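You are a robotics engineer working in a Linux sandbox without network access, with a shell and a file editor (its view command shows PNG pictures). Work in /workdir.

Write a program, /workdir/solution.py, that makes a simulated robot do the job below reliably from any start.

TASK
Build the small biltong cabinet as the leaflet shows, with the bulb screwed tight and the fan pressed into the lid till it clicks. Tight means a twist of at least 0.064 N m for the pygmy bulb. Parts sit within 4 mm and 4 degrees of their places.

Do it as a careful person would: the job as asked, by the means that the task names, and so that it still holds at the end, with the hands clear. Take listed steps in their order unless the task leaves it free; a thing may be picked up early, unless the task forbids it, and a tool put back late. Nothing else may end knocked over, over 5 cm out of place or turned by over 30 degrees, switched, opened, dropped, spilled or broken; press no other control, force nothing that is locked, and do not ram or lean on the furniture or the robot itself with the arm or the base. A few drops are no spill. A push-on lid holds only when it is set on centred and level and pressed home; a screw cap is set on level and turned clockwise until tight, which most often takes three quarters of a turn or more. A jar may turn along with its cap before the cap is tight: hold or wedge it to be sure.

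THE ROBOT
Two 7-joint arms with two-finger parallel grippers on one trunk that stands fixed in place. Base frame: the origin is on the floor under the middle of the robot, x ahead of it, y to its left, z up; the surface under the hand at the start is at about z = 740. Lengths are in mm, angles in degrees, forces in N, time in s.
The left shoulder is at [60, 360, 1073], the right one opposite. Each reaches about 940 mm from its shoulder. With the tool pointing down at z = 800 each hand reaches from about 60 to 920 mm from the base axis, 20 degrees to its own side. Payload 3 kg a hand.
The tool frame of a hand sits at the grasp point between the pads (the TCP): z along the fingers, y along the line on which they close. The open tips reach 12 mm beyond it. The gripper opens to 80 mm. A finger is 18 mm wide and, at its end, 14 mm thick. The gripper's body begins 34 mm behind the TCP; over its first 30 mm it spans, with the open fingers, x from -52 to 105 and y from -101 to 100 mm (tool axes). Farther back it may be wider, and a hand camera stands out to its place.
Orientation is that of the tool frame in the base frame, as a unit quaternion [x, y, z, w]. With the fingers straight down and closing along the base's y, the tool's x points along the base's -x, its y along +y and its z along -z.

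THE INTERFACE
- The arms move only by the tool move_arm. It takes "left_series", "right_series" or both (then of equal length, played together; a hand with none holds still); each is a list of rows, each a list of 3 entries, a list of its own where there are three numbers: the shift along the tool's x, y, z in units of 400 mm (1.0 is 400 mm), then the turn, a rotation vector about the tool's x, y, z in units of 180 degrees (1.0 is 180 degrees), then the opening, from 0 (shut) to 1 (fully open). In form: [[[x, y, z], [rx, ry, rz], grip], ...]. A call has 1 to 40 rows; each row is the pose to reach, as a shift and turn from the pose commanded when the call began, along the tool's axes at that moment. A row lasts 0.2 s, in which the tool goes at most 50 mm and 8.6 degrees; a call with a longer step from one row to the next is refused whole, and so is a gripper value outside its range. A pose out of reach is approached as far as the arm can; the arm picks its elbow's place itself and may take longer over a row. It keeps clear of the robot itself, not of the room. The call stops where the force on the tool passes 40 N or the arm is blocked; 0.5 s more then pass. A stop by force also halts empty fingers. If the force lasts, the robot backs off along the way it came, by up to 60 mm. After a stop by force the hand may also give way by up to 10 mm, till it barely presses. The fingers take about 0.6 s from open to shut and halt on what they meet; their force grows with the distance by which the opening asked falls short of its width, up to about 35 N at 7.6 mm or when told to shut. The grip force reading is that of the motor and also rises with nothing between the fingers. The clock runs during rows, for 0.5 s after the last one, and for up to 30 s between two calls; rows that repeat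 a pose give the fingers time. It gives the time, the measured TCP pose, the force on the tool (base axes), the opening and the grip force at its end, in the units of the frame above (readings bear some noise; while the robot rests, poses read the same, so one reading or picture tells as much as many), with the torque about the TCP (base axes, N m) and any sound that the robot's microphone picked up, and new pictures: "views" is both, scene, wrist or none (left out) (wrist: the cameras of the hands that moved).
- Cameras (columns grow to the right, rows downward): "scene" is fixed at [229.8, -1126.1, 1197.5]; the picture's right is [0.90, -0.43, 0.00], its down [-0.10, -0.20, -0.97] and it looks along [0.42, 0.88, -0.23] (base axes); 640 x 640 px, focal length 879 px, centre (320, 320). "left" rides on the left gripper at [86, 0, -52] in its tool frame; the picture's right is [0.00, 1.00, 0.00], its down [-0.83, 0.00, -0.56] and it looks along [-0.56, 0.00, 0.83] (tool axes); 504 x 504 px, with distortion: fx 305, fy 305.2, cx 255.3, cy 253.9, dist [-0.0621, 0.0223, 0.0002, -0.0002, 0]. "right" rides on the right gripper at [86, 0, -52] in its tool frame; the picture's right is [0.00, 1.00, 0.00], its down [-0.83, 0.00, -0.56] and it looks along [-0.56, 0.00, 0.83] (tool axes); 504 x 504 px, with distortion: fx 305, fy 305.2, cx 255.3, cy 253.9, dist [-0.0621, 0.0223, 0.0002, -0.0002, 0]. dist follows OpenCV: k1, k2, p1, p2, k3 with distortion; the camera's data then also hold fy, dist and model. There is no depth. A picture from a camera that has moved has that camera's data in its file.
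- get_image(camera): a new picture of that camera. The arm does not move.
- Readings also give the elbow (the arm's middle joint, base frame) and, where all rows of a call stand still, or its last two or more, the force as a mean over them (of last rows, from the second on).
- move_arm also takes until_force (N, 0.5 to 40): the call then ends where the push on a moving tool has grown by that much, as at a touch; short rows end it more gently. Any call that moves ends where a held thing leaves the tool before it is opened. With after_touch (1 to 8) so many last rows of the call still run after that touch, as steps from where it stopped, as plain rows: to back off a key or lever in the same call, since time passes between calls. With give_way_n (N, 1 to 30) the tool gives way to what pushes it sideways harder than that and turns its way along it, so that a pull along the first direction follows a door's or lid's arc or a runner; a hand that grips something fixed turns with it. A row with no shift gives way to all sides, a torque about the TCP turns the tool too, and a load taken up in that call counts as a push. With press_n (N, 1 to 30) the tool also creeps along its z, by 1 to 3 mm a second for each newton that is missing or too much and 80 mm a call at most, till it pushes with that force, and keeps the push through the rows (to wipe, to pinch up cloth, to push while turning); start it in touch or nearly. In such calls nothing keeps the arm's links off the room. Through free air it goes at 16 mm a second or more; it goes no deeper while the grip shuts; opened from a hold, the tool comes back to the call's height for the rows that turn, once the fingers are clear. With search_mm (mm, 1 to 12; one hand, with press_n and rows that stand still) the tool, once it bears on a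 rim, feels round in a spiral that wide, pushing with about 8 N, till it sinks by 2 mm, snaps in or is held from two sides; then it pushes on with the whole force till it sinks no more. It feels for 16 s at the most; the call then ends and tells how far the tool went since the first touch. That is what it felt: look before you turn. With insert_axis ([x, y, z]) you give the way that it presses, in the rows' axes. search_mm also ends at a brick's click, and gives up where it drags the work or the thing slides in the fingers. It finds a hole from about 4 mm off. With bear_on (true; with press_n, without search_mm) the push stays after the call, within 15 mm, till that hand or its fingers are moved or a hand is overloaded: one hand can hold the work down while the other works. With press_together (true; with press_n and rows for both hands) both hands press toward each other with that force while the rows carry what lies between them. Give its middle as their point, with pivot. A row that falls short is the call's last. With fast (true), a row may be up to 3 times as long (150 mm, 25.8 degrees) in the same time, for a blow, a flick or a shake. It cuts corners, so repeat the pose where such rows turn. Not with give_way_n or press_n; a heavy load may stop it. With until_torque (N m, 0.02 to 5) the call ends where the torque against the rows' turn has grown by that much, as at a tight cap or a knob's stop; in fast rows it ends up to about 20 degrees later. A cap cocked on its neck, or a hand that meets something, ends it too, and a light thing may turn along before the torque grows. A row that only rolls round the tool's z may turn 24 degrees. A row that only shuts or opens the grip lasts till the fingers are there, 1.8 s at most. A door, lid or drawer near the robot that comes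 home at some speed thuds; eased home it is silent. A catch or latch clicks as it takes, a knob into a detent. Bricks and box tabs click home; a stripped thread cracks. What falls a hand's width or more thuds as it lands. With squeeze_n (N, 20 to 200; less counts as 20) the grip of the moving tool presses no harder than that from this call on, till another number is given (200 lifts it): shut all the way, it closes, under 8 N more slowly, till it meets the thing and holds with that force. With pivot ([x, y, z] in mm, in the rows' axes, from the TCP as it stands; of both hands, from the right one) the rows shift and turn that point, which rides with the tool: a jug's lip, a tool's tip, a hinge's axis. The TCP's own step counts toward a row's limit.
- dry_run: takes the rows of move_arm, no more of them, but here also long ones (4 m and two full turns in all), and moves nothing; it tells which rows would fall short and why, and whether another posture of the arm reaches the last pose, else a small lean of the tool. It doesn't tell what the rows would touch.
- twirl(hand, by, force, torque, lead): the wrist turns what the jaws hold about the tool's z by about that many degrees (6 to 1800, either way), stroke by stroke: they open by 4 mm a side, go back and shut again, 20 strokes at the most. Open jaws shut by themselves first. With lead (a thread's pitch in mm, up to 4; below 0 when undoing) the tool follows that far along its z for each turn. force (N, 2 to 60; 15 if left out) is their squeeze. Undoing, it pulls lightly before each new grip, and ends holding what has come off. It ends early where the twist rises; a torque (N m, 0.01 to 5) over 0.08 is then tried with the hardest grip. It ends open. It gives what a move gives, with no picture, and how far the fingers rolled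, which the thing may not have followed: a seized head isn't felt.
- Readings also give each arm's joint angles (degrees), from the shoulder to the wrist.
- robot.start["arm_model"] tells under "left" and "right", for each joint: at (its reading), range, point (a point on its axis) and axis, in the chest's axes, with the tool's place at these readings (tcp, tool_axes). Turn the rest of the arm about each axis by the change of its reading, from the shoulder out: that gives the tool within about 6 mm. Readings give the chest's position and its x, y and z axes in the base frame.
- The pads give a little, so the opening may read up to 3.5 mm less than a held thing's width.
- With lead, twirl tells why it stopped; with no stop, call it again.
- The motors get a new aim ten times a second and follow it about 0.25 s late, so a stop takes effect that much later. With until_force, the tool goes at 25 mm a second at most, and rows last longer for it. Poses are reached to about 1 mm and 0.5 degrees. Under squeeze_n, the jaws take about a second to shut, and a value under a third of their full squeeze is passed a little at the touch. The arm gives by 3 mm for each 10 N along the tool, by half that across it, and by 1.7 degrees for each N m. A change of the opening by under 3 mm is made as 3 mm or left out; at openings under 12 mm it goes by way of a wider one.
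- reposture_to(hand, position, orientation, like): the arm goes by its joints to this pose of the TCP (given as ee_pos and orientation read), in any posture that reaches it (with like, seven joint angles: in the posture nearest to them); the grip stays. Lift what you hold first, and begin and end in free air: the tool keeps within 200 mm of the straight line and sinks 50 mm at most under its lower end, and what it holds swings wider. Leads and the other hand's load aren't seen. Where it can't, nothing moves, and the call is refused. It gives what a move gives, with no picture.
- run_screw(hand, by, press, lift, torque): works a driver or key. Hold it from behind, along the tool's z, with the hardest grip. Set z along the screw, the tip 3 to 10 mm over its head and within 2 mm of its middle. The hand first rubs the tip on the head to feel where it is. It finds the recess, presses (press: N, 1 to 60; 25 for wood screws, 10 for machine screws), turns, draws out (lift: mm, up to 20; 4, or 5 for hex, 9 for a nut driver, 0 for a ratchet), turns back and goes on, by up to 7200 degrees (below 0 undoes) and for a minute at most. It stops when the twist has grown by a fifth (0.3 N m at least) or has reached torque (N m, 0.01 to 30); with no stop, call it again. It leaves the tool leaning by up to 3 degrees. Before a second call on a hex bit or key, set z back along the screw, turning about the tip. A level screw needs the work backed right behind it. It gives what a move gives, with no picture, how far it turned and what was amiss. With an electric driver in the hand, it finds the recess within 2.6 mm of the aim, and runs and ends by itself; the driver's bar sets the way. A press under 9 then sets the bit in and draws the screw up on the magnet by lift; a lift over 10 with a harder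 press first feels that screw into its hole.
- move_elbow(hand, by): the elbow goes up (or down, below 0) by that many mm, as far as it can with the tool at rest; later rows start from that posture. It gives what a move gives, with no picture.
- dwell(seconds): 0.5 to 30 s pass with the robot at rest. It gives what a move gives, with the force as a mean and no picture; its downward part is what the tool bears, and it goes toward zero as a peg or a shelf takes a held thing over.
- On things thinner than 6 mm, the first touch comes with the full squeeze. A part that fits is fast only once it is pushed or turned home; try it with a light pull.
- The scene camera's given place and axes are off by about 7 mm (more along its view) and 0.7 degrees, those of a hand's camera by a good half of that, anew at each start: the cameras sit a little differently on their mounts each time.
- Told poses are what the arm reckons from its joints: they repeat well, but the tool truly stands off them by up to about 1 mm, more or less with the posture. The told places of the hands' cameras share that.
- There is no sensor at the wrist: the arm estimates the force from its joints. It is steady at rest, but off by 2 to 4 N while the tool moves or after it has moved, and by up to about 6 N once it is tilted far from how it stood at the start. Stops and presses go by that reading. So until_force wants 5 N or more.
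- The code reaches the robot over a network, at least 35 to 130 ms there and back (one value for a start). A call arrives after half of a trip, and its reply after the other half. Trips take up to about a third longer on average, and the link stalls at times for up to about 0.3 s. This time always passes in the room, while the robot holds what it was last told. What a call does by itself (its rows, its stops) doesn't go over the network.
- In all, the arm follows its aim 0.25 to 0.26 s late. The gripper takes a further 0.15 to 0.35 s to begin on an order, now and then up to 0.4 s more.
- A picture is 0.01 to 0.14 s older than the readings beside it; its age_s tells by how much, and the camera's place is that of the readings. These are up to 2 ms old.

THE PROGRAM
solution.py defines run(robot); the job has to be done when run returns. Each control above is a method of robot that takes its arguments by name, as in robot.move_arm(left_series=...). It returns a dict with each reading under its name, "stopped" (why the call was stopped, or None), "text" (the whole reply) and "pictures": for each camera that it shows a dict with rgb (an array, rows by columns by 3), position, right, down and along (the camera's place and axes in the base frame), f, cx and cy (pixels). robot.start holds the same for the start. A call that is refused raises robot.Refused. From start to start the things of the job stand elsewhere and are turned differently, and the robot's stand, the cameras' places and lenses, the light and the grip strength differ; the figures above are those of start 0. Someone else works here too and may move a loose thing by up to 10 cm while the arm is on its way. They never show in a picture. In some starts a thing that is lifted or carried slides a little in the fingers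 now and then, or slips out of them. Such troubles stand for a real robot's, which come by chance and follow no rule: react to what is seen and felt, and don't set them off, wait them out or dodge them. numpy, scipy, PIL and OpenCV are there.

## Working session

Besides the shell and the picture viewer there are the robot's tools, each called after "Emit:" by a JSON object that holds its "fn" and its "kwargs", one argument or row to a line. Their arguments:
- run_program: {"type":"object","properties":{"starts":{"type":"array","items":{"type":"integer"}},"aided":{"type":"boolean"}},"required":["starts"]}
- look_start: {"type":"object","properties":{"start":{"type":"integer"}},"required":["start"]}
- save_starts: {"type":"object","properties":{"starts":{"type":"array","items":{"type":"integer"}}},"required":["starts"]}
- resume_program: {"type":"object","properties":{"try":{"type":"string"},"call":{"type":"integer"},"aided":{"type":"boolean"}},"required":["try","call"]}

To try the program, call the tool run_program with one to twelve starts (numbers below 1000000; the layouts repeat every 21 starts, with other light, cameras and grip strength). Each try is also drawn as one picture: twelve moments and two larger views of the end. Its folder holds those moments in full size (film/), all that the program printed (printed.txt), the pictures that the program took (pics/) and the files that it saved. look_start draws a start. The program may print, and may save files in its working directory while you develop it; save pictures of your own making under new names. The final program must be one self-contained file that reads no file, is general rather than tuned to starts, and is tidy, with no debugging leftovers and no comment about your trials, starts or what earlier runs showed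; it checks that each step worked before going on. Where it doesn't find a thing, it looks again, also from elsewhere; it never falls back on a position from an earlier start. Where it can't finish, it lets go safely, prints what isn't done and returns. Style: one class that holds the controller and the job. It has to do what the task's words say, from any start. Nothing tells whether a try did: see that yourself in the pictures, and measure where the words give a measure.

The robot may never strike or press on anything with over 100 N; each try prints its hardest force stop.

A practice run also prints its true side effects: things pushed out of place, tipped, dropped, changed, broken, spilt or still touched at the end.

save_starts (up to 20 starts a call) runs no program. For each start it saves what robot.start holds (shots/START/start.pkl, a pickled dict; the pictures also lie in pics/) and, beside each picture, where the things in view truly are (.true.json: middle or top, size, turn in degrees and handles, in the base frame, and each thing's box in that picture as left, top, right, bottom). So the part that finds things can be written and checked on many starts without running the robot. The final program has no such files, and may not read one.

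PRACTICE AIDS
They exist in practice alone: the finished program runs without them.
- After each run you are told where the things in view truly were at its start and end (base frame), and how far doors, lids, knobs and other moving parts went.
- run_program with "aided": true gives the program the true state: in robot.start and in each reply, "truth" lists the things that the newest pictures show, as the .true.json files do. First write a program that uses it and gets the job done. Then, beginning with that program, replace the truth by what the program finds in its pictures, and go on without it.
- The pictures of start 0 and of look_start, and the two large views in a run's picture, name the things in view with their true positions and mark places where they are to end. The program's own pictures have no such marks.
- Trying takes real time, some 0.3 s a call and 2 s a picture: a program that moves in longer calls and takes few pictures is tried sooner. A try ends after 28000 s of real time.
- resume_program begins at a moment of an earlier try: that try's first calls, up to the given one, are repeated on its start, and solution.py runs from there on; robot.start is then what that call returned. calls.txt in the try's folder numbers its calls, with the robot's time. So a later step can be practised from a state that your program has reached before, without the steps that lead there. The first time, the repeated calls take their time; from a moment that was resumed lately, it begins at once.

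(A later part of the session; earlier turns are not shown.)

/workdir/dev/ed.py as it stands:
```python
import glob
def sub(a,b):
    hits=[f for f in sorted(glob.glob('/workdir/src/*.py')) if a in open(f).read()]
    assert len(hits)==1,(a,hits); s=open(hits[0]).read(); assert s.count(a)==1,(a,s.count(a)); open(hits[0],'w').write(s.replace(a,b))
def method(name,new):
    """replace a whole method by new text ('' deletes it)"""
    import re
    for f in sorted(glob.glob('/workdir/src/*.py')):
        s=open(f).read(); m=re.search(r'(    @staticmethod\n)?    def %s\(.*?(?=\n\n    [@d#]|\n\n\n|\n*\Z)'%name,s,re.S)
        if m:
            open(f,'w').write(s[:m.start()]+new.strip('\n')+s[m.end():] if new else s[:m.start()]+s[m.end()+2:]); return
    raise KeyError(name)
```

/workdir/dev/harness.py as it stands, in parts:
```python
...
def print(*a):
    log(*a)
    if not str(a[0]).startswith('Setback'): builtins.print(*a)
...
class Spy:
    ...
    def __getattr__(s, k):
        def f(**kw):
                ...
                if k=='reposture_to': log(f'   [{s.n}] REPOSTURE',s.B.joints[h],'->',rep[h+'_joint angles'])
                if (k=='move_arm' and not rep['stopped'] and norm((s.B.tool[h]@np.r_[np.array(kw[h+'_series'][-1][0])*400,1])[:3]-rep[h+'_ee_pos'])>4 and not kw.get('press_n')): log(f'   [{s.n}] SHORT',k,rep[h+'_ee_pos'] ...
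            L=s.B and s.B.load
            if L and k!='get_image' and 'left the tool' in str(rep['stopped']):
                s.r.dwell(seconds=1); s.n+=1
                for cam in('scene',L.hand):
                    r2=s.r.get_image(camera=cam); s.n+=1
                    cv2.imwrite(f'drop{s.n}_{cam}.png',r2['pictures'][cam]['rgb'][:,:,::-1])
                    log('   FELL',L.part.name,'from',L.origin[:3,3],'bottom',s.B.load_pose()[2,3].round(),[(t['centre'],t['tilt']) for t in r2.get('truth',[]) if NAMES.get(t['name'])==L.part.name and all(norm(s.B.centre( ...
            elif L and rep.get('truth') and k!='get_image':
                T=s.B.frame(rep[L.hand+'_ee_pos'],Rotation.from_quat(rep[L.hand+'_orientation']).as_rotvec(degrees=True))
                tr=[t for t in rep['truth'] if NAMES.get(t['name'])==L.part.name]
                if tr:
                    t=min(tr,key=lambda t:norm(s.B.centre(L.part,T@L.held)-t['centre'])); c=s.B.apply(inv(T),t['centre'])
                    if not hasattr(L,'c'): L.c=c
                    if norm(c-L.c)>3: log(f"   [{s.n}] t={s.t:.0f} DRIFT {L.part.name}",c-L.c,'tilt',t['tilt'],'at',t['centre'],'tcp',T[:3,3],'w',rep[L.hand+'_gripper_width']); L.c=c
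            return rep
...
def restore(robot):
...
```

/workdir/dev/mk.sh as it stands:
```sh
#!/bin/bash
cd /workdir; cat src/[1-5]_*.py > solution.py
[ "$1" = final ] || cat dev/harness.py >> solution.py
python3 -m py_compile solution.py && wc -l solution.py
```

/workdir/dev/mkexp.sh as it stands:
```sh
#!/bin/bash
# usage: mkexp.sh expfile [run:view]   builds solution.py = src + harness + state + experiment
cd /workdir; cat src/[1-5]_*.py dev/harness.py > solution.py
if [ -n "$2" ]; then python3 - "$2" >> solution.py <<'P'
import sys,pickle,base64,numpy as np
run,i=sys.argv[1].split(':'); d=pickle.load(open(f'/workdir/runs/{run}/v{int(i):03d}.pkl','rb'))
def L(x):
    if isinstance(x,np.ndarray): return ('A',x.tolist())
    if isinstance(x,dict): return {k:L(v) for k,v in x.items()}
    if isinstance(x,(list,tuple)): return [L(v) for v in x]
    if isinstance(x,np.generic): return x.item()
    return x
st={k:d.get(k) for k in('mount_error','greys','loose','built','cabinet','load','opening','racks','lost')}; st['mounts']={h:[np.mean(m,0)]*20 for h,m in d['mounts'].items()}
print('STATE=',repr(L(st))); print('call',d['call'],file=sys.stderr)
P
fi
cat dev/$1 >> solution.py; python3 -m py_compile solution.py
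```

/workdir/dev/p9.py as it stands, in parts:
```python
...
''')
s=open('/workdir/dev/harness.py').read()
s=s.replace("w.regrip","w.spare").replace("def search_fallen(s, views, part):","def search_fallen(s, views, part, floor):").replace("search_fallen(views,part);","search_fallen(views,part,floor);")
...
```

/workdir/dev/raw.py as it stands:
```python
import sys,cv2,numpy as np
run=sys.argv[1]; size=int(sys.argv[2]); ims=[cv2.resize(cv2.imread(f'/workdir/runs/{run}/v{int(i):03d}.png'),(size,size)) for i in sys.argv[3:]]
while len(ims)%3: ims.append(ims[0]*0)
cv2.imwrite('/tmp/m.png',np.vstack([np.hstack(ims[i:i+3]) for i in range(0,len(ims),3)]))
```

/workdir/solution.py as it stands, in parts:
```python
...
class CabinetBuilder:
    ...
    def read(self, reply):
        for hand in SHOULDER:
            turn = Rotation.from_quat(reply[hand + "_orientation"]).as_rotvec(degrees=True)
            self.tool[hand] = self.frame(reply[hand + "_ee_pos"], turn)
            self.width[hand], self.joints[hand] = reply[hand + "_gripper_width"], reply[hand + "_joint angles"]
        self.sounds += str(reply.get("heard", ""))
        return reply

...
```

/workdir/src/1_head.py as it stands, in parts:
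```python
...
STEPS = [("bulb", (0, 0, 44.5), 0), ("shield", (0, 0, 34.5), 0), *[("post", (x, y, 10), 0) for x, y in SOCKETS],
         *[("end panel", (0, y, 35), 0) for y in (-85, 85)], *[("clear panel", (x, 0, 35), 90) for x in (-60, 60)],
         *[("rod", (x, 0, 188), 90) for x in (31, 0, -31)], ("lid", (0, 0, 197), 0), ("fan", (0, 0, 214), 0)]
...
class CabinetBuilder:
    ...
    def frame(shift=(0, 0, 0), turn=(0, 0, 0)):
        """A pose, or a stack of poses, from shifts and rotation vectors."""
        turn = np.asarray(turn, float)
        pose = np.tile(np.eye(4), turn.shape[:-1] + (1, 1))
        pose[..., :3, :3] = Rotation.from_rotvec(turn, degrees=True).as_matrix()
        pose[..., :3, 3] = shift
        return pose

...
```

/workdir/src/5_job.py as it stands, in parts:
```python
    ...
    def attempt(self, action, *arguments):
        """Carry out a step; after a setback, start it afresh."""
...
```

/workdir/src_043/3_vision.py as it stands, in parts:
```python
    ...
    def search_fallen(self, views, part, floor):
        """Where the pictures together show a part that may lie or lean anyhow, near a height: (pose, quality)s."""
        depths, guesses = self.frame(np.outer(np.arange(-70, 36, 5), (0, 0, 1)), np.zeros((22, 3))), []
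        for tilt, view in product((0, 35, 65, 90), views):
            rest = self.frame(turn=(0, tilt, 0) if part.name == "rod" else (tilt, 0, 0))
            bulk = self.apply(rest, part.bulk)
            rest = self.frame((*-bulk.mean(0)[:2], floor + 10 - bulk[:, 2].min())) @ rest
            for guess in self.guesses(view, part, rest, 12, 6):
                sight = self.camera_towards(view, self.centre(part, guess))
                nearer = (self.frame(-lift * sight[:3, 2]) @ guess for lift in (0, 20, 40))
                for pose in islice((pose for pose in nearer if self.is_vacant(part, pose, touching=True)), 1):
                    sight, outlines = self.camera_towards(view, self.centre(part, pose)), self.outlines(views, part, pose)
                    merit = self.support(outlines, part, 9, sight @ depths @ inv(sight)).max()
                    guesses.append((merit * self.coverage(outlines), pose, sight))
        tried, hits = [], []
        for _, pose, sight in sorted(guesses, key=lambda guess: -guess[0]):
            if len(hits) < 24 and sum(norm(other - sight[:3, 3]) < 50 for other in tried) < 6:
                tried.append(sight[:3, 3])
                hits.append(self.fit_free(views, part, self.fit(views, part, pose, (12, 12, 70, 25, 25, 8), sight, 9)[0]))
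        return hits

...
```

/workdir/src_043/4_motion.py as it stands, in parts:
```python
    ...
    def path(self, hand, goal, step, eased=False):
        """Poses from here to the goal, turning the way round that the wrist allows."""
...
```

```bash
cd /workdir; sed -i "s/'from',L.origin\[:3,3\],/'from',L.origin is not None and L.origin[:3,3],/" dev/harness.py; python3 dev/drops.py 046 400; sed -n '/install end panel/,$p' runs/046_start94/log.txt | tail -32 | cut -c1-230; echo; sed -n '/install shield/,$p' runs/046_start100/log.txt | cut -c1-200 | head -24
```

```text
## 046_start100 TypeError: 'NoneType' object is not subscriptable
   shield : Gr33/c17 FELL z780  v38c([839,,73,767]|93)0.62T Gl24/c96R put([605,630,774]|0)80 REALSLIP TypeError: 'NoneType' object is not subscriptable
## 046_start101 The cabinet is built.
   post : Gl0/c2 pick failed Gl0/c0
## 046_start102 The cabinet is built.
## 046_start103 The cabinet is built.
   post : Gl0/c15 pick failed Gl0/c13
   clear panel : Gl7/c39 !the clear panel doesn't sit right. Gl1/c13 SQUARE put([620,460,824]|0)5
## 046_start94 Stopped, as no end panel is to be seen. Not done: end panel, clear pan
   post : Gl0/c13 REALSLIP FELL z746  v47c([738,417,844]|0)0.66T Gl0/c13
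   end panel : Gl0/c21 REALSLIP FELL z824  v68c([708,338,736]|90)0.26F v71c([707,359,738]|87)0.29F v74c([736,387,750]|82)0.32F v85c([654,388,766]|1)0.37F v88c([657,366,786]|21)0.32F v91c([661,350,780]|12)0.36F v102c([697,365,751]|103)0.21F v105c([704,355,753]|62)0.16F v108c([648,339,769]|37)0.12F
## 046_start95 The cabinet is built.
   lid : Gr21/c11 pick failed v85c([,882,-229,,748]|0)0.85T Gr18/c9
## 046_start96 The cabinet is built.
   rod : Gr0/c59 FELL z816  v80c([,688,-114,,763]|11)0.78T Gr10/c168
## 046_start97 The cabinet is built.
   post : Gl0/c2 pick failed Gl0/c0
   lid : Gr15/c8 FELL z740  v88c([,855,-148,,748]|0)0.86T Gr15/c8
## 046_start98 The cabinet is built.
## 046_start99 The cabinet is built.
   v59 between_supports post top q0.36 at [652.4  71.  749.9] d [ 0.3  0.1 -0. ] [-0.  0. -0.] 
   v59 between_supports post top q0.74 at [532.4  78.2 749.9] d [ 0.  0. -0.] [-0.  0.  0.] 
   lined up in 3 [-0.51, 0.25, 177.53] [0.26, 0.09, -0.21]
   sink to 161.0 F7: 161.3 False [-0.4  0.4] [0.7, -1.4, 0.5]
   v60 see_load end panel q 0.64 d [-1.2  0.   0.2] [-0.   0.4 -0. ] 
   sink to -15.0 F8: 0.3 True [0.4 0.6] [0.6, 0.1, 1.0]
   [324] t=703 jaws 28 -> 28.0 [576.9  75.5 920.6]
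   v61 examine end panel q0.65 at [593.   75.1 773.4] d [ 0.6  0.5 -1.4] [-0.2 -0.1 -0.2] 
== [327] t=706 real=872 install end panel J [19 10 10] [ 14 -34 -19]
   grasp end panel left [749.4 540.4 893.5  -0.   -0.   90. ] cost 21 over -87 dry 1
   v62 see_loose end panel q0.64 at [749.4 555.8 748. ] d [-0.1 -0.1  0. ] [0.  0.  0.1] 
   [333] t=719 jaws 0 -> 3.9 [748.9 541.  893.2]
   [337] t=726 STOP stopped in row 7 (left hand): the held thing left the tool; the commanded pose is now the measured one [656.0, 447.6, 969.0] 0.0 
   FELL end panel from [749.4 555.8 748. ] bottom 824.0 [] scene
   FELL end panel from [749.4 555.8 748. ] bottom 824.0 [] left
   [341] t=729 jaws 28 -> 28.0 [656.1 447.7 969.3]
Setback: the end panel slipped out of the fingers.
   v65 search_fallen end panel 16s 0.35([708,338,736]|90) 0.33([708,338,739]|90) 0.32([707,359,738]|87) 0.28([706,364,743]|79) truth set()
   v68 confirm ([708,338,736]|90) q 0.26 0.26 0.21 0.21 False ([707,340,735]|90) 
   v71 confirm ([707,359,738]|87) q 0.29 0.24 0.19 0.19 False ([707,355,734]|89) 
   v74 confirm ([736,387,750]|82) q 0.32 0.32 0.2 0.19 False ([736,382,750]|84) 
   v77 search_fallen end panel 12s 0.21([551,-15,974]|103) 0.21([578,,-1,968]|64) 0.20([656,-65,961]|102) 0.20([722,-97,954]|88) truth set()
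   v82 search_fallen end panel 28s 0.36([654,388,766]|1) 0.34([657,366,786]|21) 0.34([661,350,780]|12) 0.27([655,348,770]|14) truth set()
   v85 confirm ([654,388,766]|1) q 0.3 0.31 0.37 0.37 False ([660,390,766]|177) 
   v88 confirm ([657,366,786]|21) q 0.23 0.23 0.32 0.3 False ([656,365,785]|160) 
   v91 confirm ([661,350,780]|12) q 0.25 0.24 0.36 0.34 False ([661,346,775]|168) 
   v96 search_fallen end panel 30s 0.21([,815,-238,,769]|94) 0.20([,825,-238,,764]|85) 0.20([,813,-235,,765]|97) 0.18([754,560,739]|92) truth set()
   v99 search_fallen end panel 22s 0.37([710,364,730]|98) 0.34([697,365,751]|103) 0.34([705,364,737]|98) 0.34([695,363,751]|98) truth set()
   v102 confirm ([697,365,751]|103) q 0.21 0.17 0.19 0.21 False ([703,361,743]|79) 
   v105 confirm ([704,355,753]|62) q 0.16 0.14 0.14 0.14 False ([705,355,756]|59) 
   v108 confirm ([648,339,769]|37) q 0.12 0.1 0.11 0.11 False ([655,341,772]|34) 
Stopped, as no end panel is to be seen. Not done: end panel, clear panel, clear panel, rod, rod, rod, lid, fan.

== [123] t=337 real=517 install shield J [-26 -27  -3] [32 47 17]
   grasp shield right [851.5   0.4 803.   11.3 -31.  200. ] cost 17 over -14 dry 0
   v31 see_loose shield q0.65 at [853.7  -0.9 740. ] d [ 2.2 -1.3  0. ] [ 0.  0. -0.] 
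   v32 close_in shield q0.61 at [854.   -1.3 741.2] d [ 0.3 -0.3  1.2] [-0.  0. -0.] 
   [132] t=355 jaws 0 -> 56.3 [853.8  -0.9 803.3]
   [135] t=359 STOP stopped in row 7 (right hand): the held thing left the tool; the commanded pose is now the measured one [794.3, 36.3, 842.9] 46.4 
   FELL shield from [853.7  -0.9 740. ] bottom 780.0 [] scene
   FELL shield from [853.7  -0.9 740. ] bottom 780.0 [] right
   [139] t=363 jaws 80 -> 79.5 [794.2  36.5 842.7]
Setback: the shield slipped out of the fingers.
   v35 search_fallen shield 13s 0.65([839,,73,767]|93) 0.64([840,,73,767]|93) 0.63([840,,73,767]|93) 0.62([840,,73,767]|93) truth set()
   v38 confirm ([839,,73,767]|93) q 0.62 0.62 0.53 0.53 True ([839,,72,768]|91) 
   grasp shield left [831.1  51.8 772.3   6.1 -22.9  73.1] cost 96 over -17 dry 1 REGRIP [-1.3  3.7 55.7] [-75.2 -27.4]
   v39 close_in shield q0.71 at [848.2 107.4 770.4] d [-1.5  2.4 -1. ] [ 0.  -0.   1.6] 
   [172] t=440 jaws 0 -> 55.1 [830.9  51.8 772.9]
   lower_to shield ([605,630,774]|0) tool [602. 633. 796. -61. -51. 130.]
   [176] t=445 HEARD thud
   [176] t=445 STOP stopped in row 13 (left hand): the held thing left the tool; the commanded pose is now the measured one [830.1, 51.6, 967.1] 49.9 
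^^^^^^^^^^^^^^^^^^^
  File "solution.py", line 643, in call
    reply = self.read(getattr(self.robot, control)(**arguments))
                      ~~~~~~~~~~~~~~~~~~~~~~~~~~~~^^^^^^^^^^^^^
  File "solution.py", line 1702, in f
    log('   FELL',L.part.name,'from',L.origin[:3,3],'bottom',s.B.load_pose()[2,3].round(),[(t['centre'],t['tilt']) for t in r2.get('truth',[]) if NAMES.get(t['name'])==L.part.name and all(norm(s.B.cen
```

```bash
cd /workdir; python3 dev/raw.py 046_start94 440 63 64 65 83 84 85
```

```text
(no output)
```

View /tmp/m.png

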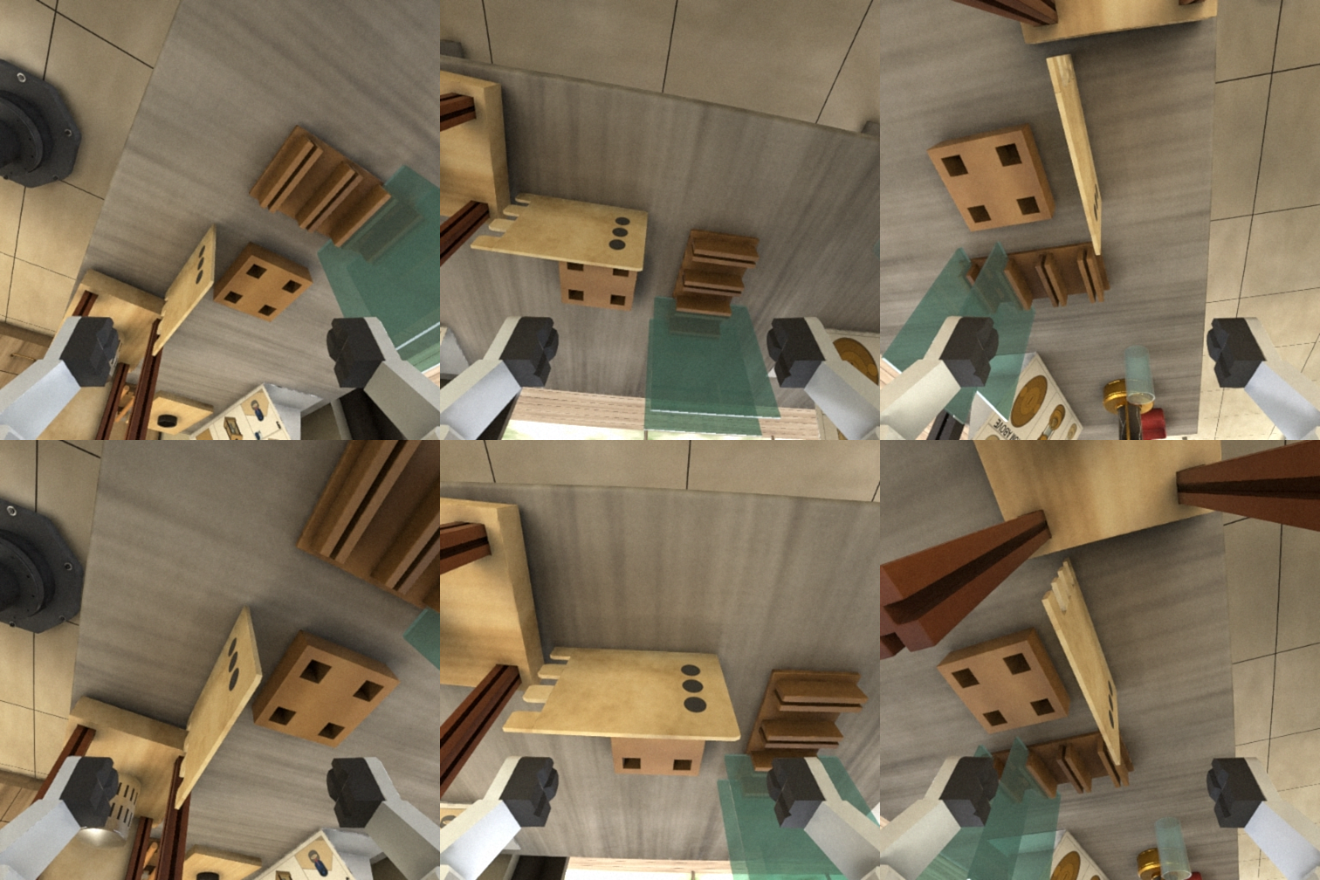

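```bash
cd /workdir; sed -n '/def guesses/,/def search(/p' src/3_vision.py; cat dev/x6.py; grep -n "get_image" runs/046_start94/calls.txt | sed -n '62,68p'; tail -4 runs/046_start100/calls.txt; sed -n '/install clear panel/,/install rod/p' runs/046_start103/log.txt | cut -c1-180 | head -40
```

```text
    def guesses(self, view, part, rest, count, slack=3):
        """Where in the workspace the picture may show the part, resting in the given way: the best few poses."""
        layers = self.layers(view, part, slack)
        size = norm(rest[:2, :3] @ part.box[:3, :3])
        step = slack * (4 / 3 if size > 50 else 1)
        shifts = np.mgrid[-48:48:step, -48:48:step, :1].reshape(3, -1).T
        moves = self.frame(shifts, np.zeros_like(shifts))
        yaws = np.arange(0, max(part.symmetry, 1) if self.is_upright(rest) else 360, min(15, 110 * slack / size))
        hidden = view.gripper + self.screens(view, part, rest)[::-1][:int(part.top > 100 and self.is_upright(rest))]
        guesses = []
        for tile in np.mgrid[slice(*WORKSPACE[0], 96), slice(*WORKSPACE[1], 96), :1].reshape(3, -1).T + (40, 40, 0):
            seen = self.in_picture(view, self.project(view, tile + shifts + (0, 0, self.apply(rest, part.bulk)[:, 2].max())))
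            away = min(norm(tile[:2] - SHOULDER[hand][:2]) for hand in getattr(part, "hands", SHOULDER))
            if seen.mean() < 0.2 or norm(tile[:2] - view.camera[:2, 3]) > 440 or away > 1000:
                continue
            for yaw in yaws:
                pose = self.frame(tile, (0, 0, yaw)) @ rest
                points, across, share = self.outline(view, self.shape_at(part, pose), hidden)
                if share < 0.3:
                    continue
                few = slice(None, None, len(points) // 12 + 1)
                likely = moves[np.argsort(-self.scores(view, layers, points[few], across[few], moves) * seen)[:40]]
                merit = self.scores(view, layers, points, across, likely) * min(1, share / 0.6)
                guesses += [(merit[k], likely[k] @ pose) for k in np.argsort(-merit)[:6] if merit[k] > 0.25]
        poses = []
        for _, pose in sorted(guesses, key=lambda guess: -guess[0]):
            if len(poses) < count and all(norm((pose - other)[:3, 3]) > 8 + size / 5 for other in poses):
                poses.append(pose)
        return poses

    def search(self, view, part, height, count=1):
def run(robot):
    try:
        global TMAX; TMAX=1700
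        B=restore(robot); B.robot.verbose=0; B.fresh=True
        B.attempt(B.install,B.parts['shield'],B.frame(STEPS[1][1]))
    except Exception as e: print(repr(e))
321:321 690.2 s get_image
327:327 706.0 s get_image
330:330 711.1 s get_image
339:339 727.8 s get_image
340:340 727.9 s get_image
346:346 737.7 s get_image
350:350 743.2 s get_image
175 442.2 s dry_run
176 445.3 s move_arm
177 446.9 s dwell
178 447.1 s get_image
== [328] t=712 real=899 install clear panel J [ 27   2 -15] [ -2 -32  -5]
   grasp clear panel left [809.3 510.5 893.5   0.   -0.   89.9] cost 21 over -35 dry 1
   v60 see_loose clear panel q0.46 at [810.1 554.3 748. ] d [ 0.7 -1.2  0. ] [-0.  -0.   0.1] 
   [334] t=725 jaws 0 -> 3.9 [810.1 509.3 893.7]
   v61 see_load clear panel q 0.72 d [-0.3 -0.1  0.1] [-0.  -0.4  0. ] 
   v62 see_load clear panel q 0.61 d [ 0.6 -0.  -0.3] [ 0.  -0.1 -0. ] 
   v62 see_cabinet frame q0.52 at [601.2 160.5 739.7] d [-0.1  0.4 -0.8] [ 0. -0. -0.] 
   v62 between_supports post top q0.49 at [541.1  76.4 750.5] d [-0.1  1.  -0. ] [-0. -0.  0.] 
   v62 between_supports post top q0.52 at [540.9 245.6 750.5] d [-0.2  0.1 -0. ] [-0. -0.  0.] 
   lined up in 2 [0.15, 0.17, 178.48] [0.09, 0.14, 0.05]
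   sink to 161.0 F7: 160.6 False [ 0.6 -0.2] [0.3, 0.6, 0.7]
   v63 see_load clear panel q 0.48 0.45 d [-0.  -0.1  0.1] [ 0. -0.  0.] 
   sink to -15.0 F8: 0.0 True [ 1.3 -0.3] [0.5, -0.2, 0.7]
   [354] t=771 jaws 28 -> 28.1 [541.  205.8 921. ]
   v64 examine clear panel q0.55 at [541.  161.  774.6] d [ 0.  -0.  -0.9] [0. 0. 0.] 
== [357] t=774 real=968 install clear panel J [15 -5  3] [ -2 -32  -5]
   grasp clear panel left [869.2 510.5 893.5  -0.   -7.   89.8] cost 39 over -1 dry 1
   v65 see_loose clear panel q0.45 at [869.9 555.  748. ] d [ 0.6 -0.5  0. ] [ 0.  -0.   0.3] 
   [364] t=791 jaws 0 -> 4.8 [867.2 510.6 892.8]
   v66 see_load clear panel q 0.71 d [ 0.1  0.  -0.5] [-0.1 -0.6  0. ] 
   v67 see_load clear panel q 0.61 d [-0.2 -0.2  0.4] [-0.  -0.3  0. ] 
   v67 see_cabinet frame q0.43 at [601.4 159.8 739.4] d [ 0.3 -0.7 -1.2] [ 0.   0.  -0.1] 
   v67 between_supports post top q0.42 at [662.   76.1 750.5] d [ 0.6  1.4 -0. ] [-0.  0. -0.] 
   v67 between_supports post top q0.58 at [661.8 244.8 750.5] d [ 0.3  0.1 -0. ] [-0.  0.  0.] 
   lined up in 3 [-0.09, 0.01, 177.14] [-0.16, -0.05, 0.31]
   sink to 161.0 F7: 168.3 True [-1.   0.5] [0.4, -0.3, 2.1]
   v68 see_load clear panel q 0.61 d [-1.4 -0.  -0.5] [-0.  -0.2  0. ] 
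   v68 see_cabinet frame q0.42 at [601.2 159.7 739.5] d [-0.3 -0.1 -1. ] [ 0.  0. -0.] 
   v68 between_supports post top q0.41 at [661.4  75.9 750.5] d [ 0.2  1.2 -0. ] [-0.  0. -0.] 
   v68 between_supports post top q0.55 at [661.5 244.7 750.5] d [ 0.3  0.  -0. ] [0. 0. 0.] 
   lined up in 2 [-0.05, 0.46, 177.58] [-0.28, 0.11, -0.07]
   sink to 161.0 F7: 161.1 False [0.2 0.3] [0.5, -0.8, 2.2]
   v69 see_load clear panel q 0.57 d [-0.   0.1  0. ] [ 0.1 -0.  -0. ] 
   sink to 12.0 F8: 30.4 True [-0.5  0.2] [1.0, 0.5, -3.4]
   sink to 12.0 F12: 27.3 True [-0.   0.9] [0.7, 0.5, -4.8]
   sink to 12.0 F18: 26.0 True [0.1 1.8] [-0.1, 2.9, 1.4]
   [392] t=848 jaws 28 -> 28.1 [662.4 202.8 945.7]
   v70 examine clear panel q0.56 at [662.8 157.7 781.9] d [2.6 1.3 6.4] [-0.5  1.1  0.1] 
   v71 see_cabinet frame q0.35 at [602.8 152.9 739.6] d [ 1.6 -6.8 -1. ] [-0.   0.  -1.2] 
   v71 examine clear panel q0.32 at [665.8 150.4 790.3] d [ 1.7  2.9 14.8] [-0.8 -0.4  0.5] 
```

```bash
cd /workdir; sed -n '/v71 examine/,/install rod/p' runs/046_start103/log.txt | cut -c1-180 | head -40; python3 dev/raw.py 046_start103 440 67 68 69 70 71 72
```

```text
   v71 examine clear panel q0.32 at [665.8 150.4 790.3] d [ 1.7  2.9 14.8] [-0.8 -0.4  0.5] 
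   v72 see_cabinet frame q0.18 at [602.4 155.6 741.1] d [-0.5  2.8  0.6] [0.  0.  0.5] 
   v72 examine clear panel q0.35 at [664.2 153.7 786.5] d [-1.5  1.1 11. ] [-0.3 -0.7  0.8] 
   [401] t=864 jaws 0 -> 0.0 [ 654.   205.3 1097.5]
   [406] t=875 jaws 28 -> 28.1 [ 663.2  154.6 1059.5]
   v73 examine clear panel q0.44 at [663.3 160.3 779.3] d [0.  1.9 3.7] [-0.6 -0.  -0.4] 
   v74 see_cabinet frame q0.35 at [602.3 152.1 740.2] d [-0.4 -0.8 -0.3] [0.  0.  0.4] 
   v74 examine clear panel q0.46 at [665.2 160.2 788.4] d [-0.3  4.2 12.9] [-0.5  0.2 -0.7] 
   v75 see_cabinet frame q0.21 at [603.2 155.9 741.7] d [0.8 3.8 1.2] [-0.   0.   0.4] 
   v75 examine clear panel q0.36 at [662.7 158.6 789.9] d [ 1.3  1.8 14.4] [-0.5  0.4 -0.5] 
Setback: the clear panel doesn't sit right.
   grasp clear panel left [666.8 204.7 934.    0.2   0.5 -90.4] cost 13 over -167 dry 1
   v76 see_loose clear panel q0.62 at [661.5 157.2 788.4] d [-3.7 -3.   0. ] [-0.  -0.   0.4] 
   [419] t=898 jaws 0 -> 3.9 [662.6 201.4 933.7]
   v77 see_load clear panel q 0.5 0.62 0.52 0.46 0.57 0.65 0.57 d [-0.7 -0.1  1.7] [0. 5. 0.] 
   SQUARE
   lower_to clear panel ([620,460,824]|0) tool [620. 504. 884.  -5.   0. -90.]
   v78 see_load clear panel q 0.65 0.74 0.68 0.73 d [-1.5 -0.  11.3] [-0.   0.4  0. ] 
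   sink to -10.0 F7: 4.8 True [-0.6 -0. ] [0.5, 1.5, 1.5]
   [435] t=933 jaws 12 -> 12.0 [620.7 501.8 877.7]
   [437] t=936 jaws 0 -> 3.9 [620.7 505.  885.7]
   v79 square_up clear panel q0.70 at [619.6 459.2 792.7] d [ 1.1  0.  -1.4] [-0.1 -0.   0. ] 
   v80 see_load clear panel q 0.59 0.53 0.53 0.53 0.59 0.54 0.54 d [ 0.5 -0.  -0.3] [0.1 0.  0. ] 
   v80 see_cabinet frame q0.13 at [607.4 158.  737.6] d [ 5.   6.  -2.9] [-0.   0.  -0.7] 
   v81 see_cabinet frame q0.16 at [608.4 158.7 738.2] d [ 5.9  6.7 -2.3] [-0. -0. -1.] 
   v82 see_load clear panel q 0.59 0.59 0.59 0.59 d [-1.2 -0.   1.1] [-0.1 -0.4  0. ] 
   v82 see_cabinet frame q0.43 at [611.1 168.3 739.4] d [ 0.4 -0.2 -1.1] [0.  0.  0.1] 
   v82 between_supports post top q0.41 at [672.8  85.7 750.5] d [ 0.6  1.5 -0. ] [-0.  0.  0.] 
   v82 between_supports post top q0.57 at [670.1 254.3 750.5] d [ 0.2  0.2 -0. ] [-0.  0.  0.] 
   lined up in 3 [0.29, -0.44, 178.11] [-0.12, 0.08, 0.0]
   sink to 161.0 F7: 167.7 True [-1.7 -0. ] [0.1, 0.4, 2.4]
   v83 see_load clear panel q 0.52 d [-1.5 -0.  -1. ] [-0.  -0.3 -0. ] 
   v83 see_cabinet frame q0.45 at [611.  168.3 739.1] d [-0.   0.  -1.4] [-0.  0. -0.] 
   v83 between_supports post top q0.41 at [673.   85.7 750.5] d [ 0.9  1.5 -0. ] [-0.  0.  0.] 
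   v83 between_supports post top q0.56 at [670.1 254.5 750.5] d [ 0.2  0.3 -0. ] [-0.  0. -0.] 
   lined up in 3 [0.14, -0.09, 177.98] [0.33, 0.27, -0.16]
   sink to 161.0 F7: 161.0 False [ 0.1 -0.1] [0.6, 0.8, 1.6]
   v84 see_load clear panel q 0.54 d [-0.1  0.   0. ] [ 0.   0.1 -0. ] 
   sink to -15.0 F8: 0.6 True [2.5 0.1] [-0.4, -0.6, 2.8]
   [479] t=1013 jaws 28 -> 28.1 [669.2 212.9 920.2]
```

View /tmp/m.png

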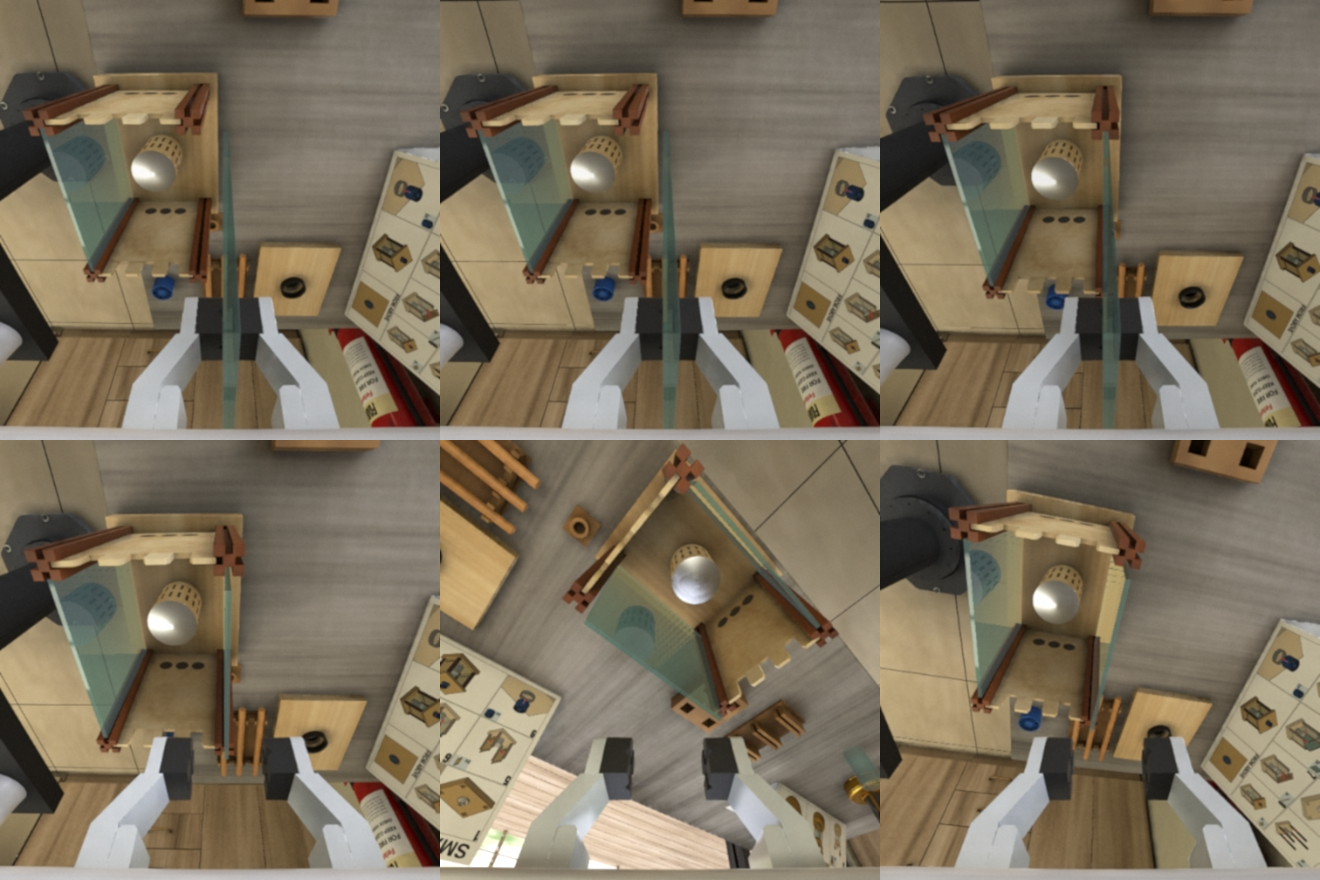

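```bash
cd /workdir; cat > /tmp/e.py <<'E'
import sys; sys.path.insert(0,'/workdir/dev')
from ed import *
sub('''        for tilt, view in product((0, 35, 65, 90), views):
            rest = self.frame(turn=(0, tilt, 0) if part.name == "rod" else (tilt, 0, 0))
''','''        tilts = [(0, tilt, 0) if part.name == "rod" else (tilt, 0, 0) for tilt in (0, 35, 65, 90)]
        on_its_side = [(0, 90, 0)] * (part.name == "end panel")
        for tilt, view in product(tilts + on_its_side, views):
            rest = self.frame(turn=tilt)
''')
E
python3 /tmp/e.py; cat > dev/x8.py <<'E'
def run(robot):
    try:
        global TMAX; TMAX=1700
        B=restore(robot); B.robot.verbose=0; B.fresh=True
        name,pos,turn=STEPS[len(B.built)-1]
        B.attempt(B.install,B.parts[name],B.frame(pos,(0,0,turn)))
    except Exception as e: print(traceback.format_exc()[-500:])
E
dev/mkexp.sh x8.py 046_start94:63
```

```text
call 346
```

Emit:
{"fn": "resume_program", "kwargs": {
  "try": "046_start94",
  "call": 346
}}

```text
start 94: the program ran to its end; ended at 1099 s after 168 calls; force stops 0; side effects: none; picture: runs/047_start94/film.png
truly, at the start (base frame, mm): cabinet base middle [807.0, 194.0, 768.0], turned -67.0 degrees; grooved post middle [738.0, 417.0, 843.0], turned -90.0 degrees; grooved post middle [738.0, 353.0, 843.0], turned -90.0 degrees; grooved post middle [802.0, 417.0, 843.0], turned -90.0 degrees; grooved post middle [802.0, 353.0, 843.0], turned -90.0 degrees; clear wide panel middle [810.0, 555.0, 832.0], turned -90.0 degrees; notched end panel middle [690.0, 555.0, 832.0], turned -90.0 degrees; clear wide panel middle [870.0, 555.0, 832.0], turned -90.0 degrees; notched end panel middle [750.0, 555.0, 832.0], turned -90.0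 degrees; hanging rod middle [660.0, -150.0, 764.0], turned -90.0 degrees; hanging rod middle [694.0, -150.0, 764.0], turned -90.0 degrees; hanging rod middle [730.0, -150.0, 764.0], turned -90.0 degrees; slotted drip shield middle [882.0, 6.0, 778.0], turned -118.0 degrees; cabinet lid middle [852.0, -184.0, 756.0], turned -95.0 degrees; pygmy bulb middle [670.0, 15.0, 771.0], turned -90.0 degrees; blue fan middle [782.0, -12.0, 756.0], turned -105.0 degrees
truly, at the end (base frame, mm): cabinet base middle [598.0, 159.0, 768.0], turned -94.0 degrees; grooved post middle [653.0, 70.0, 847.0], turned -94.0 degrees; grooved post middle [533.0, 78.0, 847.0], turned -94.0 degrees; grooved post middle [664.0, 240.0, 847.0], turned -95.0 degrees; grooved post middle [543.0, 247.0, 847.0], turned -94.0 degrees; clear wide panel middle [810.0, 555.0, 832.0], turned -90.0 degrees; notched end panel middle [592.0, 75.0, 859.0], turned 176.0 degrees; clear wide panel middle [870.0, 555.0, 832.0], turned -90.0 degrees; notched end panel middle [602.0, 244.0, 859.0], turned -3.0 degrees; hanging rod middle [660.0, -150.0, 764.0], turned -90.0 degrees; hanging rod middle [694.0, -150.0, 764.0], turned -90.0 degrees; hanging rod middle [730.0, -150.0, 764.0], turned -90.0 degrees; slotted drip shield middle [598.0, 159.0, 813.0], turned -132.0 degrees; cabinet lid middle [852.0, -184.0, 756.0], turned -95.0 degrees; blue fan middle [561.0, -150.0, 756.0], turned -85.0 degrees
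```

```bash
cd /workdir; cut -c1-200 runs/047_start94/log.txt | head -60
```

```text
== [0] t=0 real=1 install end panel J [-13  10  -7] [ 14 -34 -19]
   v3 search_fallen end panel 19s 0.43([655,359,795]|90) 0.43([655,359,795]|90) 0.41([655,359,795]|90) 0.35([708,338,736]|90) truth set()
   v6 confirm ([655,359,795]|90) q 0.63 0.63 0.5 0.5 True ([655,359,795]|90) 
   no grasp end panel [655.3 443.4 795. ]
   drag [655.9 409.9 862.6] -> [670.0, 435.6, 845.5] [0.3, -0.6, 0.1] [ 0.  -0.1 -0. ]
   [30] t=808 slid ([655,359,795]|90) -> ([669,385,778]|90) True
   v9 search_fallen end panel 18s 0.59([646,377,742]|90) 0.59([646,377,742]|90) 0.59([646,377,742]|90) 0.59([646,377,742]|90) truth set()
   v12 confirm ([646,377,742]|90) q 0.61 0.61 0.38 0.38 True ([646,377,742]|90) 
   no grasp end panel [636.4 460.3 742. ]
   drag [647.2 380.5 759. ] -> [562.9, 450.5, 758.7] [5.6, -2.6, 13.1] [-18.9   7.   69.9]
   [61] SHORT move_arm [560.0, 451.7, 792.2] [-33.2, 28.7, 18.7, 126.4, 11.6, 38.5, 44.6] 
   [62] t=882 slid ([646,377,742]|90) -> ([562,447,742]|90) True
   v15 search_fallen end panel 16s 0.54([561,447,742]|90) 0.54([561,447,742]|90) 0.54([561,447,742]|90) 0.54([561,447,742]|90) truth set()
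   v18 confirm ([561,447,742]|90) q 0.57 0.56 0.33 0.33 True ([561,447,742]|90) 
   no grasp end panel [550.9 530.8 742. ]
   drag [560.2 448.2 756.3] -> [560.0, 450.9, 756.3] [0.8, -1.8, 10.2] [ 0.   0.2 69.6]
   drag [560.  450.9 756.3] -> [545.4, 498.7, 756.2] [2.5, -1.5, 10.5] [  0.    0.1 -46.7]
   [94] SHORT move_arm [544.0, 500.4, 792.2] [-68.2, 36.5, 46.8, 131.5, -52.5, 33.2, -26.8] 
   [95] t=958 slid ([561,447,742]|90) -> ([546,499,742]|90) True
   [97] REPOSTURE [-119.9, 24.8, 110.6, 124.9, -25.4, 66.4, -43.4] -> [-48.3, -28.0, 18.2, 148.8, 10.2, 58.2, -37.6]
   v21 search_fallen end panel 15s 0.51([542,498,742]|90) 0.51([542,498,742]|90) 0.51([542,498,742]|90) 0.51([542,498,742]|90) truth set()
   v24 confirm ([542,498,742]|90) q 0.55 0.55 0.34 0.34 True ([543,499,742]|90) 
   grasp end panel left [482.7 478.9 743.    5.9 -82.5  94.4] cost 93 over -384 dry 6
   [128] REPOSTURE [-64.1, -18.9, 51.0, 129.9, 16.7, 62.9, 63.7] -> [-48.0, -27.9, 18.0, 148.8, 9.8, 58.1, -37.2]
   [135] t=1039 jaws 0 -> 4.5 [482.9 479.9 744.3]
   v25 see_load end panel q 0.73 d [-0.4  0.  -1.5] [-0.3 -0.1  0.1] 
   SQUARE
   lower_to end panel ([620,460,824]|0) tool [621. 445. 887.  -0.   0.  94.]
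   v26 see_load end panel q 0.65 d [-0.5  0.1  0.1] [ 0.2 -0.2 -0.1] 
   sink to -10.0 F7: 0.4 True [ 0.2 -0.8] [-0.3, -0.3, -0.7]
   [145] t=1061 jaws 12 -> 12.0 [620.9 444.6 887.2]
   [147] t=1064 jaws 0 -> 3.9 [620.7 444.7 884.9]
   v27 square_up end panel q0.57 at [618.6 457.1 795.6] d [ 2.5 -0.6  0.3] [-0.2  0.  -0.2] 
   v28 see_load end panel q 0.77 d [ 1.8  0.  -0.5] [ 0.1 -0.2  0. ] 
   v28 see_cabinet frame q0.67 at [598.  159.6 739.5] d [ 0.6  0.2 -0.4] [ 0.  -0.   0.1] 
   v28 between_supports post top q0.63 at [662.8 241.  749.9] d [-0.1  0.1 -0. ] [-0.  0.  0.] 
   v28 between_supports post top q0.71 at [543.  248.1 749.9] d [-0.1  0.  -0. ] [ 0. -0.  0.] 
   lined up in 2 [0.36, 0.26, 177.8] [-0.09, -0.33, -0.08]
   sink to 161.0 F7: 161.3 False [ 0.2 -0.3] [1.1, 1.3, 0.2]
   v29 see_load end panel q 0.66 d [-1.2  0.   0.3] [0.  0.4 0. ] 
   sink to -15.0 F8: 0.1 True [0.1 0. ] [1.0, -1.0, 1.4]
   [163] t=1096 jaws 28 -> 28.0 [589.1 245.3 920.1]
   v30 examine end panel q0.48 at [603.7 244.7 773.6] d [-0.8 -0.2 -1.3] [0.1 0.2 0.4] 
```

```bash
cd /workdir; sed 's/B.fresh=True$/B.fresh=True; B.set_jaws("left",80); B.lost["shield"]=B.raised(B.lost["shield"],190)/' dev/x8.py > dev/x9.py; dev/mkexp.sh x9.py 046_start100:39
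```

```text
call 171
```

Emit:
{"fn": "resume_program", "kwargs": {
  "try": "046_start100",
  "call": 178
}}

```text
start 100: the program ran to its end; ended at 657 s after 104 calls; force stops 0; side effects: none; picture: runs/048_start100/film.png
truly, at the start (base frame, mm): cabinet base middle [811.0, 188.0, 768.0], turned -69.0 degrees; grooved post middle [738.0, 417.0, 843.0], turned -90.0 degrees; grooved post middle [738.0, 353.0, 843.0], turned -90.0 degrees; grooved post middle [802.0, 417.0, 843.0], turned -90.0 degrees; grooved post middle [802.0, 353.0, 843.0], turned -90.0 degrees; clear wide panel middle [810.0, 555.0, 832.0], turned -90.0 degrees; notched end panel middle [690.0, 555.0, 832.0], turned -90.0 degrees; clear wide panel middle [870.0, 555.0, 832.0], turned -90.0 degrees; notched end panel middle [750.0, 555.0, 832.0], turned -90.0 degrees; hanging rod middle [660.0, -150.0, 764.0], turned -90.0 degrees; hanging rod middle [694.0, -150.0, 764.0], turned -90.0 degrees; hanging rod middle [730.0, -150.0, 764.0], turned -90.0 degrees; slotted drip shield middle [854.0, -2.0, 778.0], turned -73.0 degrees; cabinet lid middle [889.0, -180.0, 756.0], turned -89.0 degrees; pygmy bulb middle [670.0, 15.0, 771.0], turned -90.0 degrees; blue fan middle [641.0, 77.0, 756.0], turned -55.0 degrees
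truly, at the end (base frame, mm): cabinet base middle [597.0, 159.0, 768.0], turned -91.0 degrees; grooved post middle [738.0, 417.0, 843.0], turned -90.0 degrees; grooved post middle [738.0, 353.0, 843.0], turned -90.0 degrees; grooved post middle [802.0, 417.0, 843.0], turned -90.0 degrees; grooved post middle [802.0, 353.0, 843.0], turned -90.0 degrees; clear wide panel middle [810.0, 555.0, 832.0], turned -90.0 degrees; notched end panel middle [690.0, 555.0, 832.0], turned -90.0 degrees; clear wide panel middle [870.0, 555.0, 832.0], turned -90.0 degrees; notched end panel middle [750.0, 555.0, 832.0], turned -90.0 degrees; hanging rod middle [660.0, -150.0, 764.0], turned -90.0 degrees; hanging rod middle [694.0, -150.0, 764.0], turned -90.0 degrees; hanging rod middle [731.0, -150.0, 764.0], turned -89.0 degrees; slotted drip shield middle [597.0, 159.0, 813.0], turned 39.0 degrees; cabinet lid middle [889.0, -180.0, 756.0], turned -89.0 degrees; pygmy bulb middle [597.0, 159.0, 811.0], turned -119.0 degrees; blue fan middle [560.0, -150.0, 756.0], turned -149.0 degrees
```

```bash
cd /workdir; cut -c1-200 runs/048_start100/log.txt | head -60
```

```text
   [1] t=449 jaws 80 -> 80.0 [829.8  51.4 967.1]
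== [1] t=449 real=3 install shield J [ 31  51 -11] [ -9 -32   3]
   v3 search_fallen shield 11s 0.49([721,,16,769]|93) 0.49([721,,16,770]|94) 0.48([721,,16,770]|94) 0.48([733,,24,753]|113) truth set()
   v6 confirm ([721,,16,769]|93) q 0.5 0.5 0.6 0.6 True ([722,,17,767]|90) 
   grasp shield right [710.1  -0.4 772.5  -1.   -0.5  56.3] cost 86 over -50 dry 0 REGRIP [ 0.  4. 55.] [-90.   0.]
   v7 close_in shield q0.56 at [741.1  44.7 767.3] d [ 0.5 -0.2 -0.7] [ 0.   0.  -0.2] 
   [35] t=524 jaws 0 -> 55.4 [709.7  -0.6 771.8]
   lower_to shield ([,575,-240,,780]|12) tool [ 575. -240.  800.   78.   -0.  -90.]
   v8 see_load shield q 0.92 0.92 0.34 0.21 d [-1.4 -0.1  0. ] [ 0.   1.8 -0. ] 
   sink to -10.0 F7: 1.4 True [-0.4  0.4] [1.8, -0.7, 0.3]
   [47] t=552 jaws 80 -> 80.0 [ 575.4 -241.2  802.3]
   v11 search_fallen shield 8s 0.70([,576,-245,,775]|1) 0.70([,576,-245,,775]|1) 0.70([,576,-245,,775]|1) 0.70([,576,-245,,775]|1) truth set()
   v14 confirm ([,576,-245,,775]|1) q 0.82 0.82 0.51 0.51 True ([,576,-245,,775]|0) 
   grasp shield right [ 575.6 -245.1  803.3    0.5   -0.4  191. ] cost 0 over -269 dry 1
   v15 see_loose shield q0.51 at [ 576.4 -244.3  740.3] d [0.5 0.3 0. ] [-0.  0. -0.] 
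   v16 close_in shield q0.74 at [ 576.8 -244.2  741.2] d [0.2 0.3 0.9] [-0. -0. -0.] 
   [84] t=625 jaws 0 -> 56.3 [ 576.1 -245.2  803.3]
   v17 see_load shield q 0.82 0.74 0.32 0.3 d [-0.2 -0.1  0.9] [ 0.  -0.2  0. ] 
   v17 see_cabinet base q0.90 at [597.2 159.2 739.9] d [-0.5 -0.2  0.1] [ 0.   0.  -0.6] 
   lined up in 2 [-0.12, 0.68, 13.26] [0.12, 0.08, 0.08]
   sink to -0.5 F7: 1.9 False [-0.2  0.7] [-0.2, -1.4, 3.3]
   sink to -15.0 F8: 1.8 True [0.2 0.8] [1.0, -0.9, 0.5]
   [99] t=654 jaws 80 -> 80.0 [596.4 159.  838.1]
   v18 examine shield q0.77 at [596.3 159.2 776.4] d [-0.9 -0.2  2.1] [ 0.1  0.2 -0. ] 
```

```bash
cd /workdir; dev/mk.sh final; awk 'length>120{print FILENAME": "FNR": "length}' src/*.py; python3 -m pyflakes solution.py 2>&1 | head; python3 - <<'E'
import re,ast
s=open('/workdir/solution.py').read(); t=ast.parse(s)
names=[n.name for n in ast.walk(t) if isinstance(n,ast.FunctionDef)]+[x.id for n in t.body if isinstance(n,ast.Assign) for g in n.targets for x in ast.walk(g) if isinstance(x,ast.Name)]
print([n for n in names if len(re.findall(r'\b'+n+r'\b',s))<2])
for n in t.body:
    if isinstance(n,(ast.Import,ast.ImportFrom)):
        print([a.asname or a.name for a in n.names if len(re.findall(r'\b'+(a.asname or a.name)+r'\b',s))<2],end='')
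E
```

```text
1660 solution.py
src/3_vision.py: 72: 122
src/3_vision.py: 248: 125
src/3_vision.py: 271: 127
src/3_vision.py: 286: 122
src/3_vision.py: 293: 122
src/4_motion.py: 54: 129
src/4_motion.py: 174: 126
src/4_motion.py: 201: 129
src/5_job.py: 53: 129
src/5_job.py: 83: 127
src/5_job.py: 93: 122
src/5_job.py: 95: 128
src/5_job.py: 189: 125
src/5_job.py: 191: 122
src/5_job.py: 232: 122
src/5_job.py: 261: 124
src/5_job.py: 331: 124
src/5_job.py: 359: 125
src/5_job.py: 362: 125
src/5_job.py: 364: 122
src/5_job.py: 501: 127
src/5_job.py: 504: 121
src/5_job.py: 519: 121
src/5_job.py: 699: 121
python3.13: No module named pyflakes
['__init__']
[][][][][][][]
```

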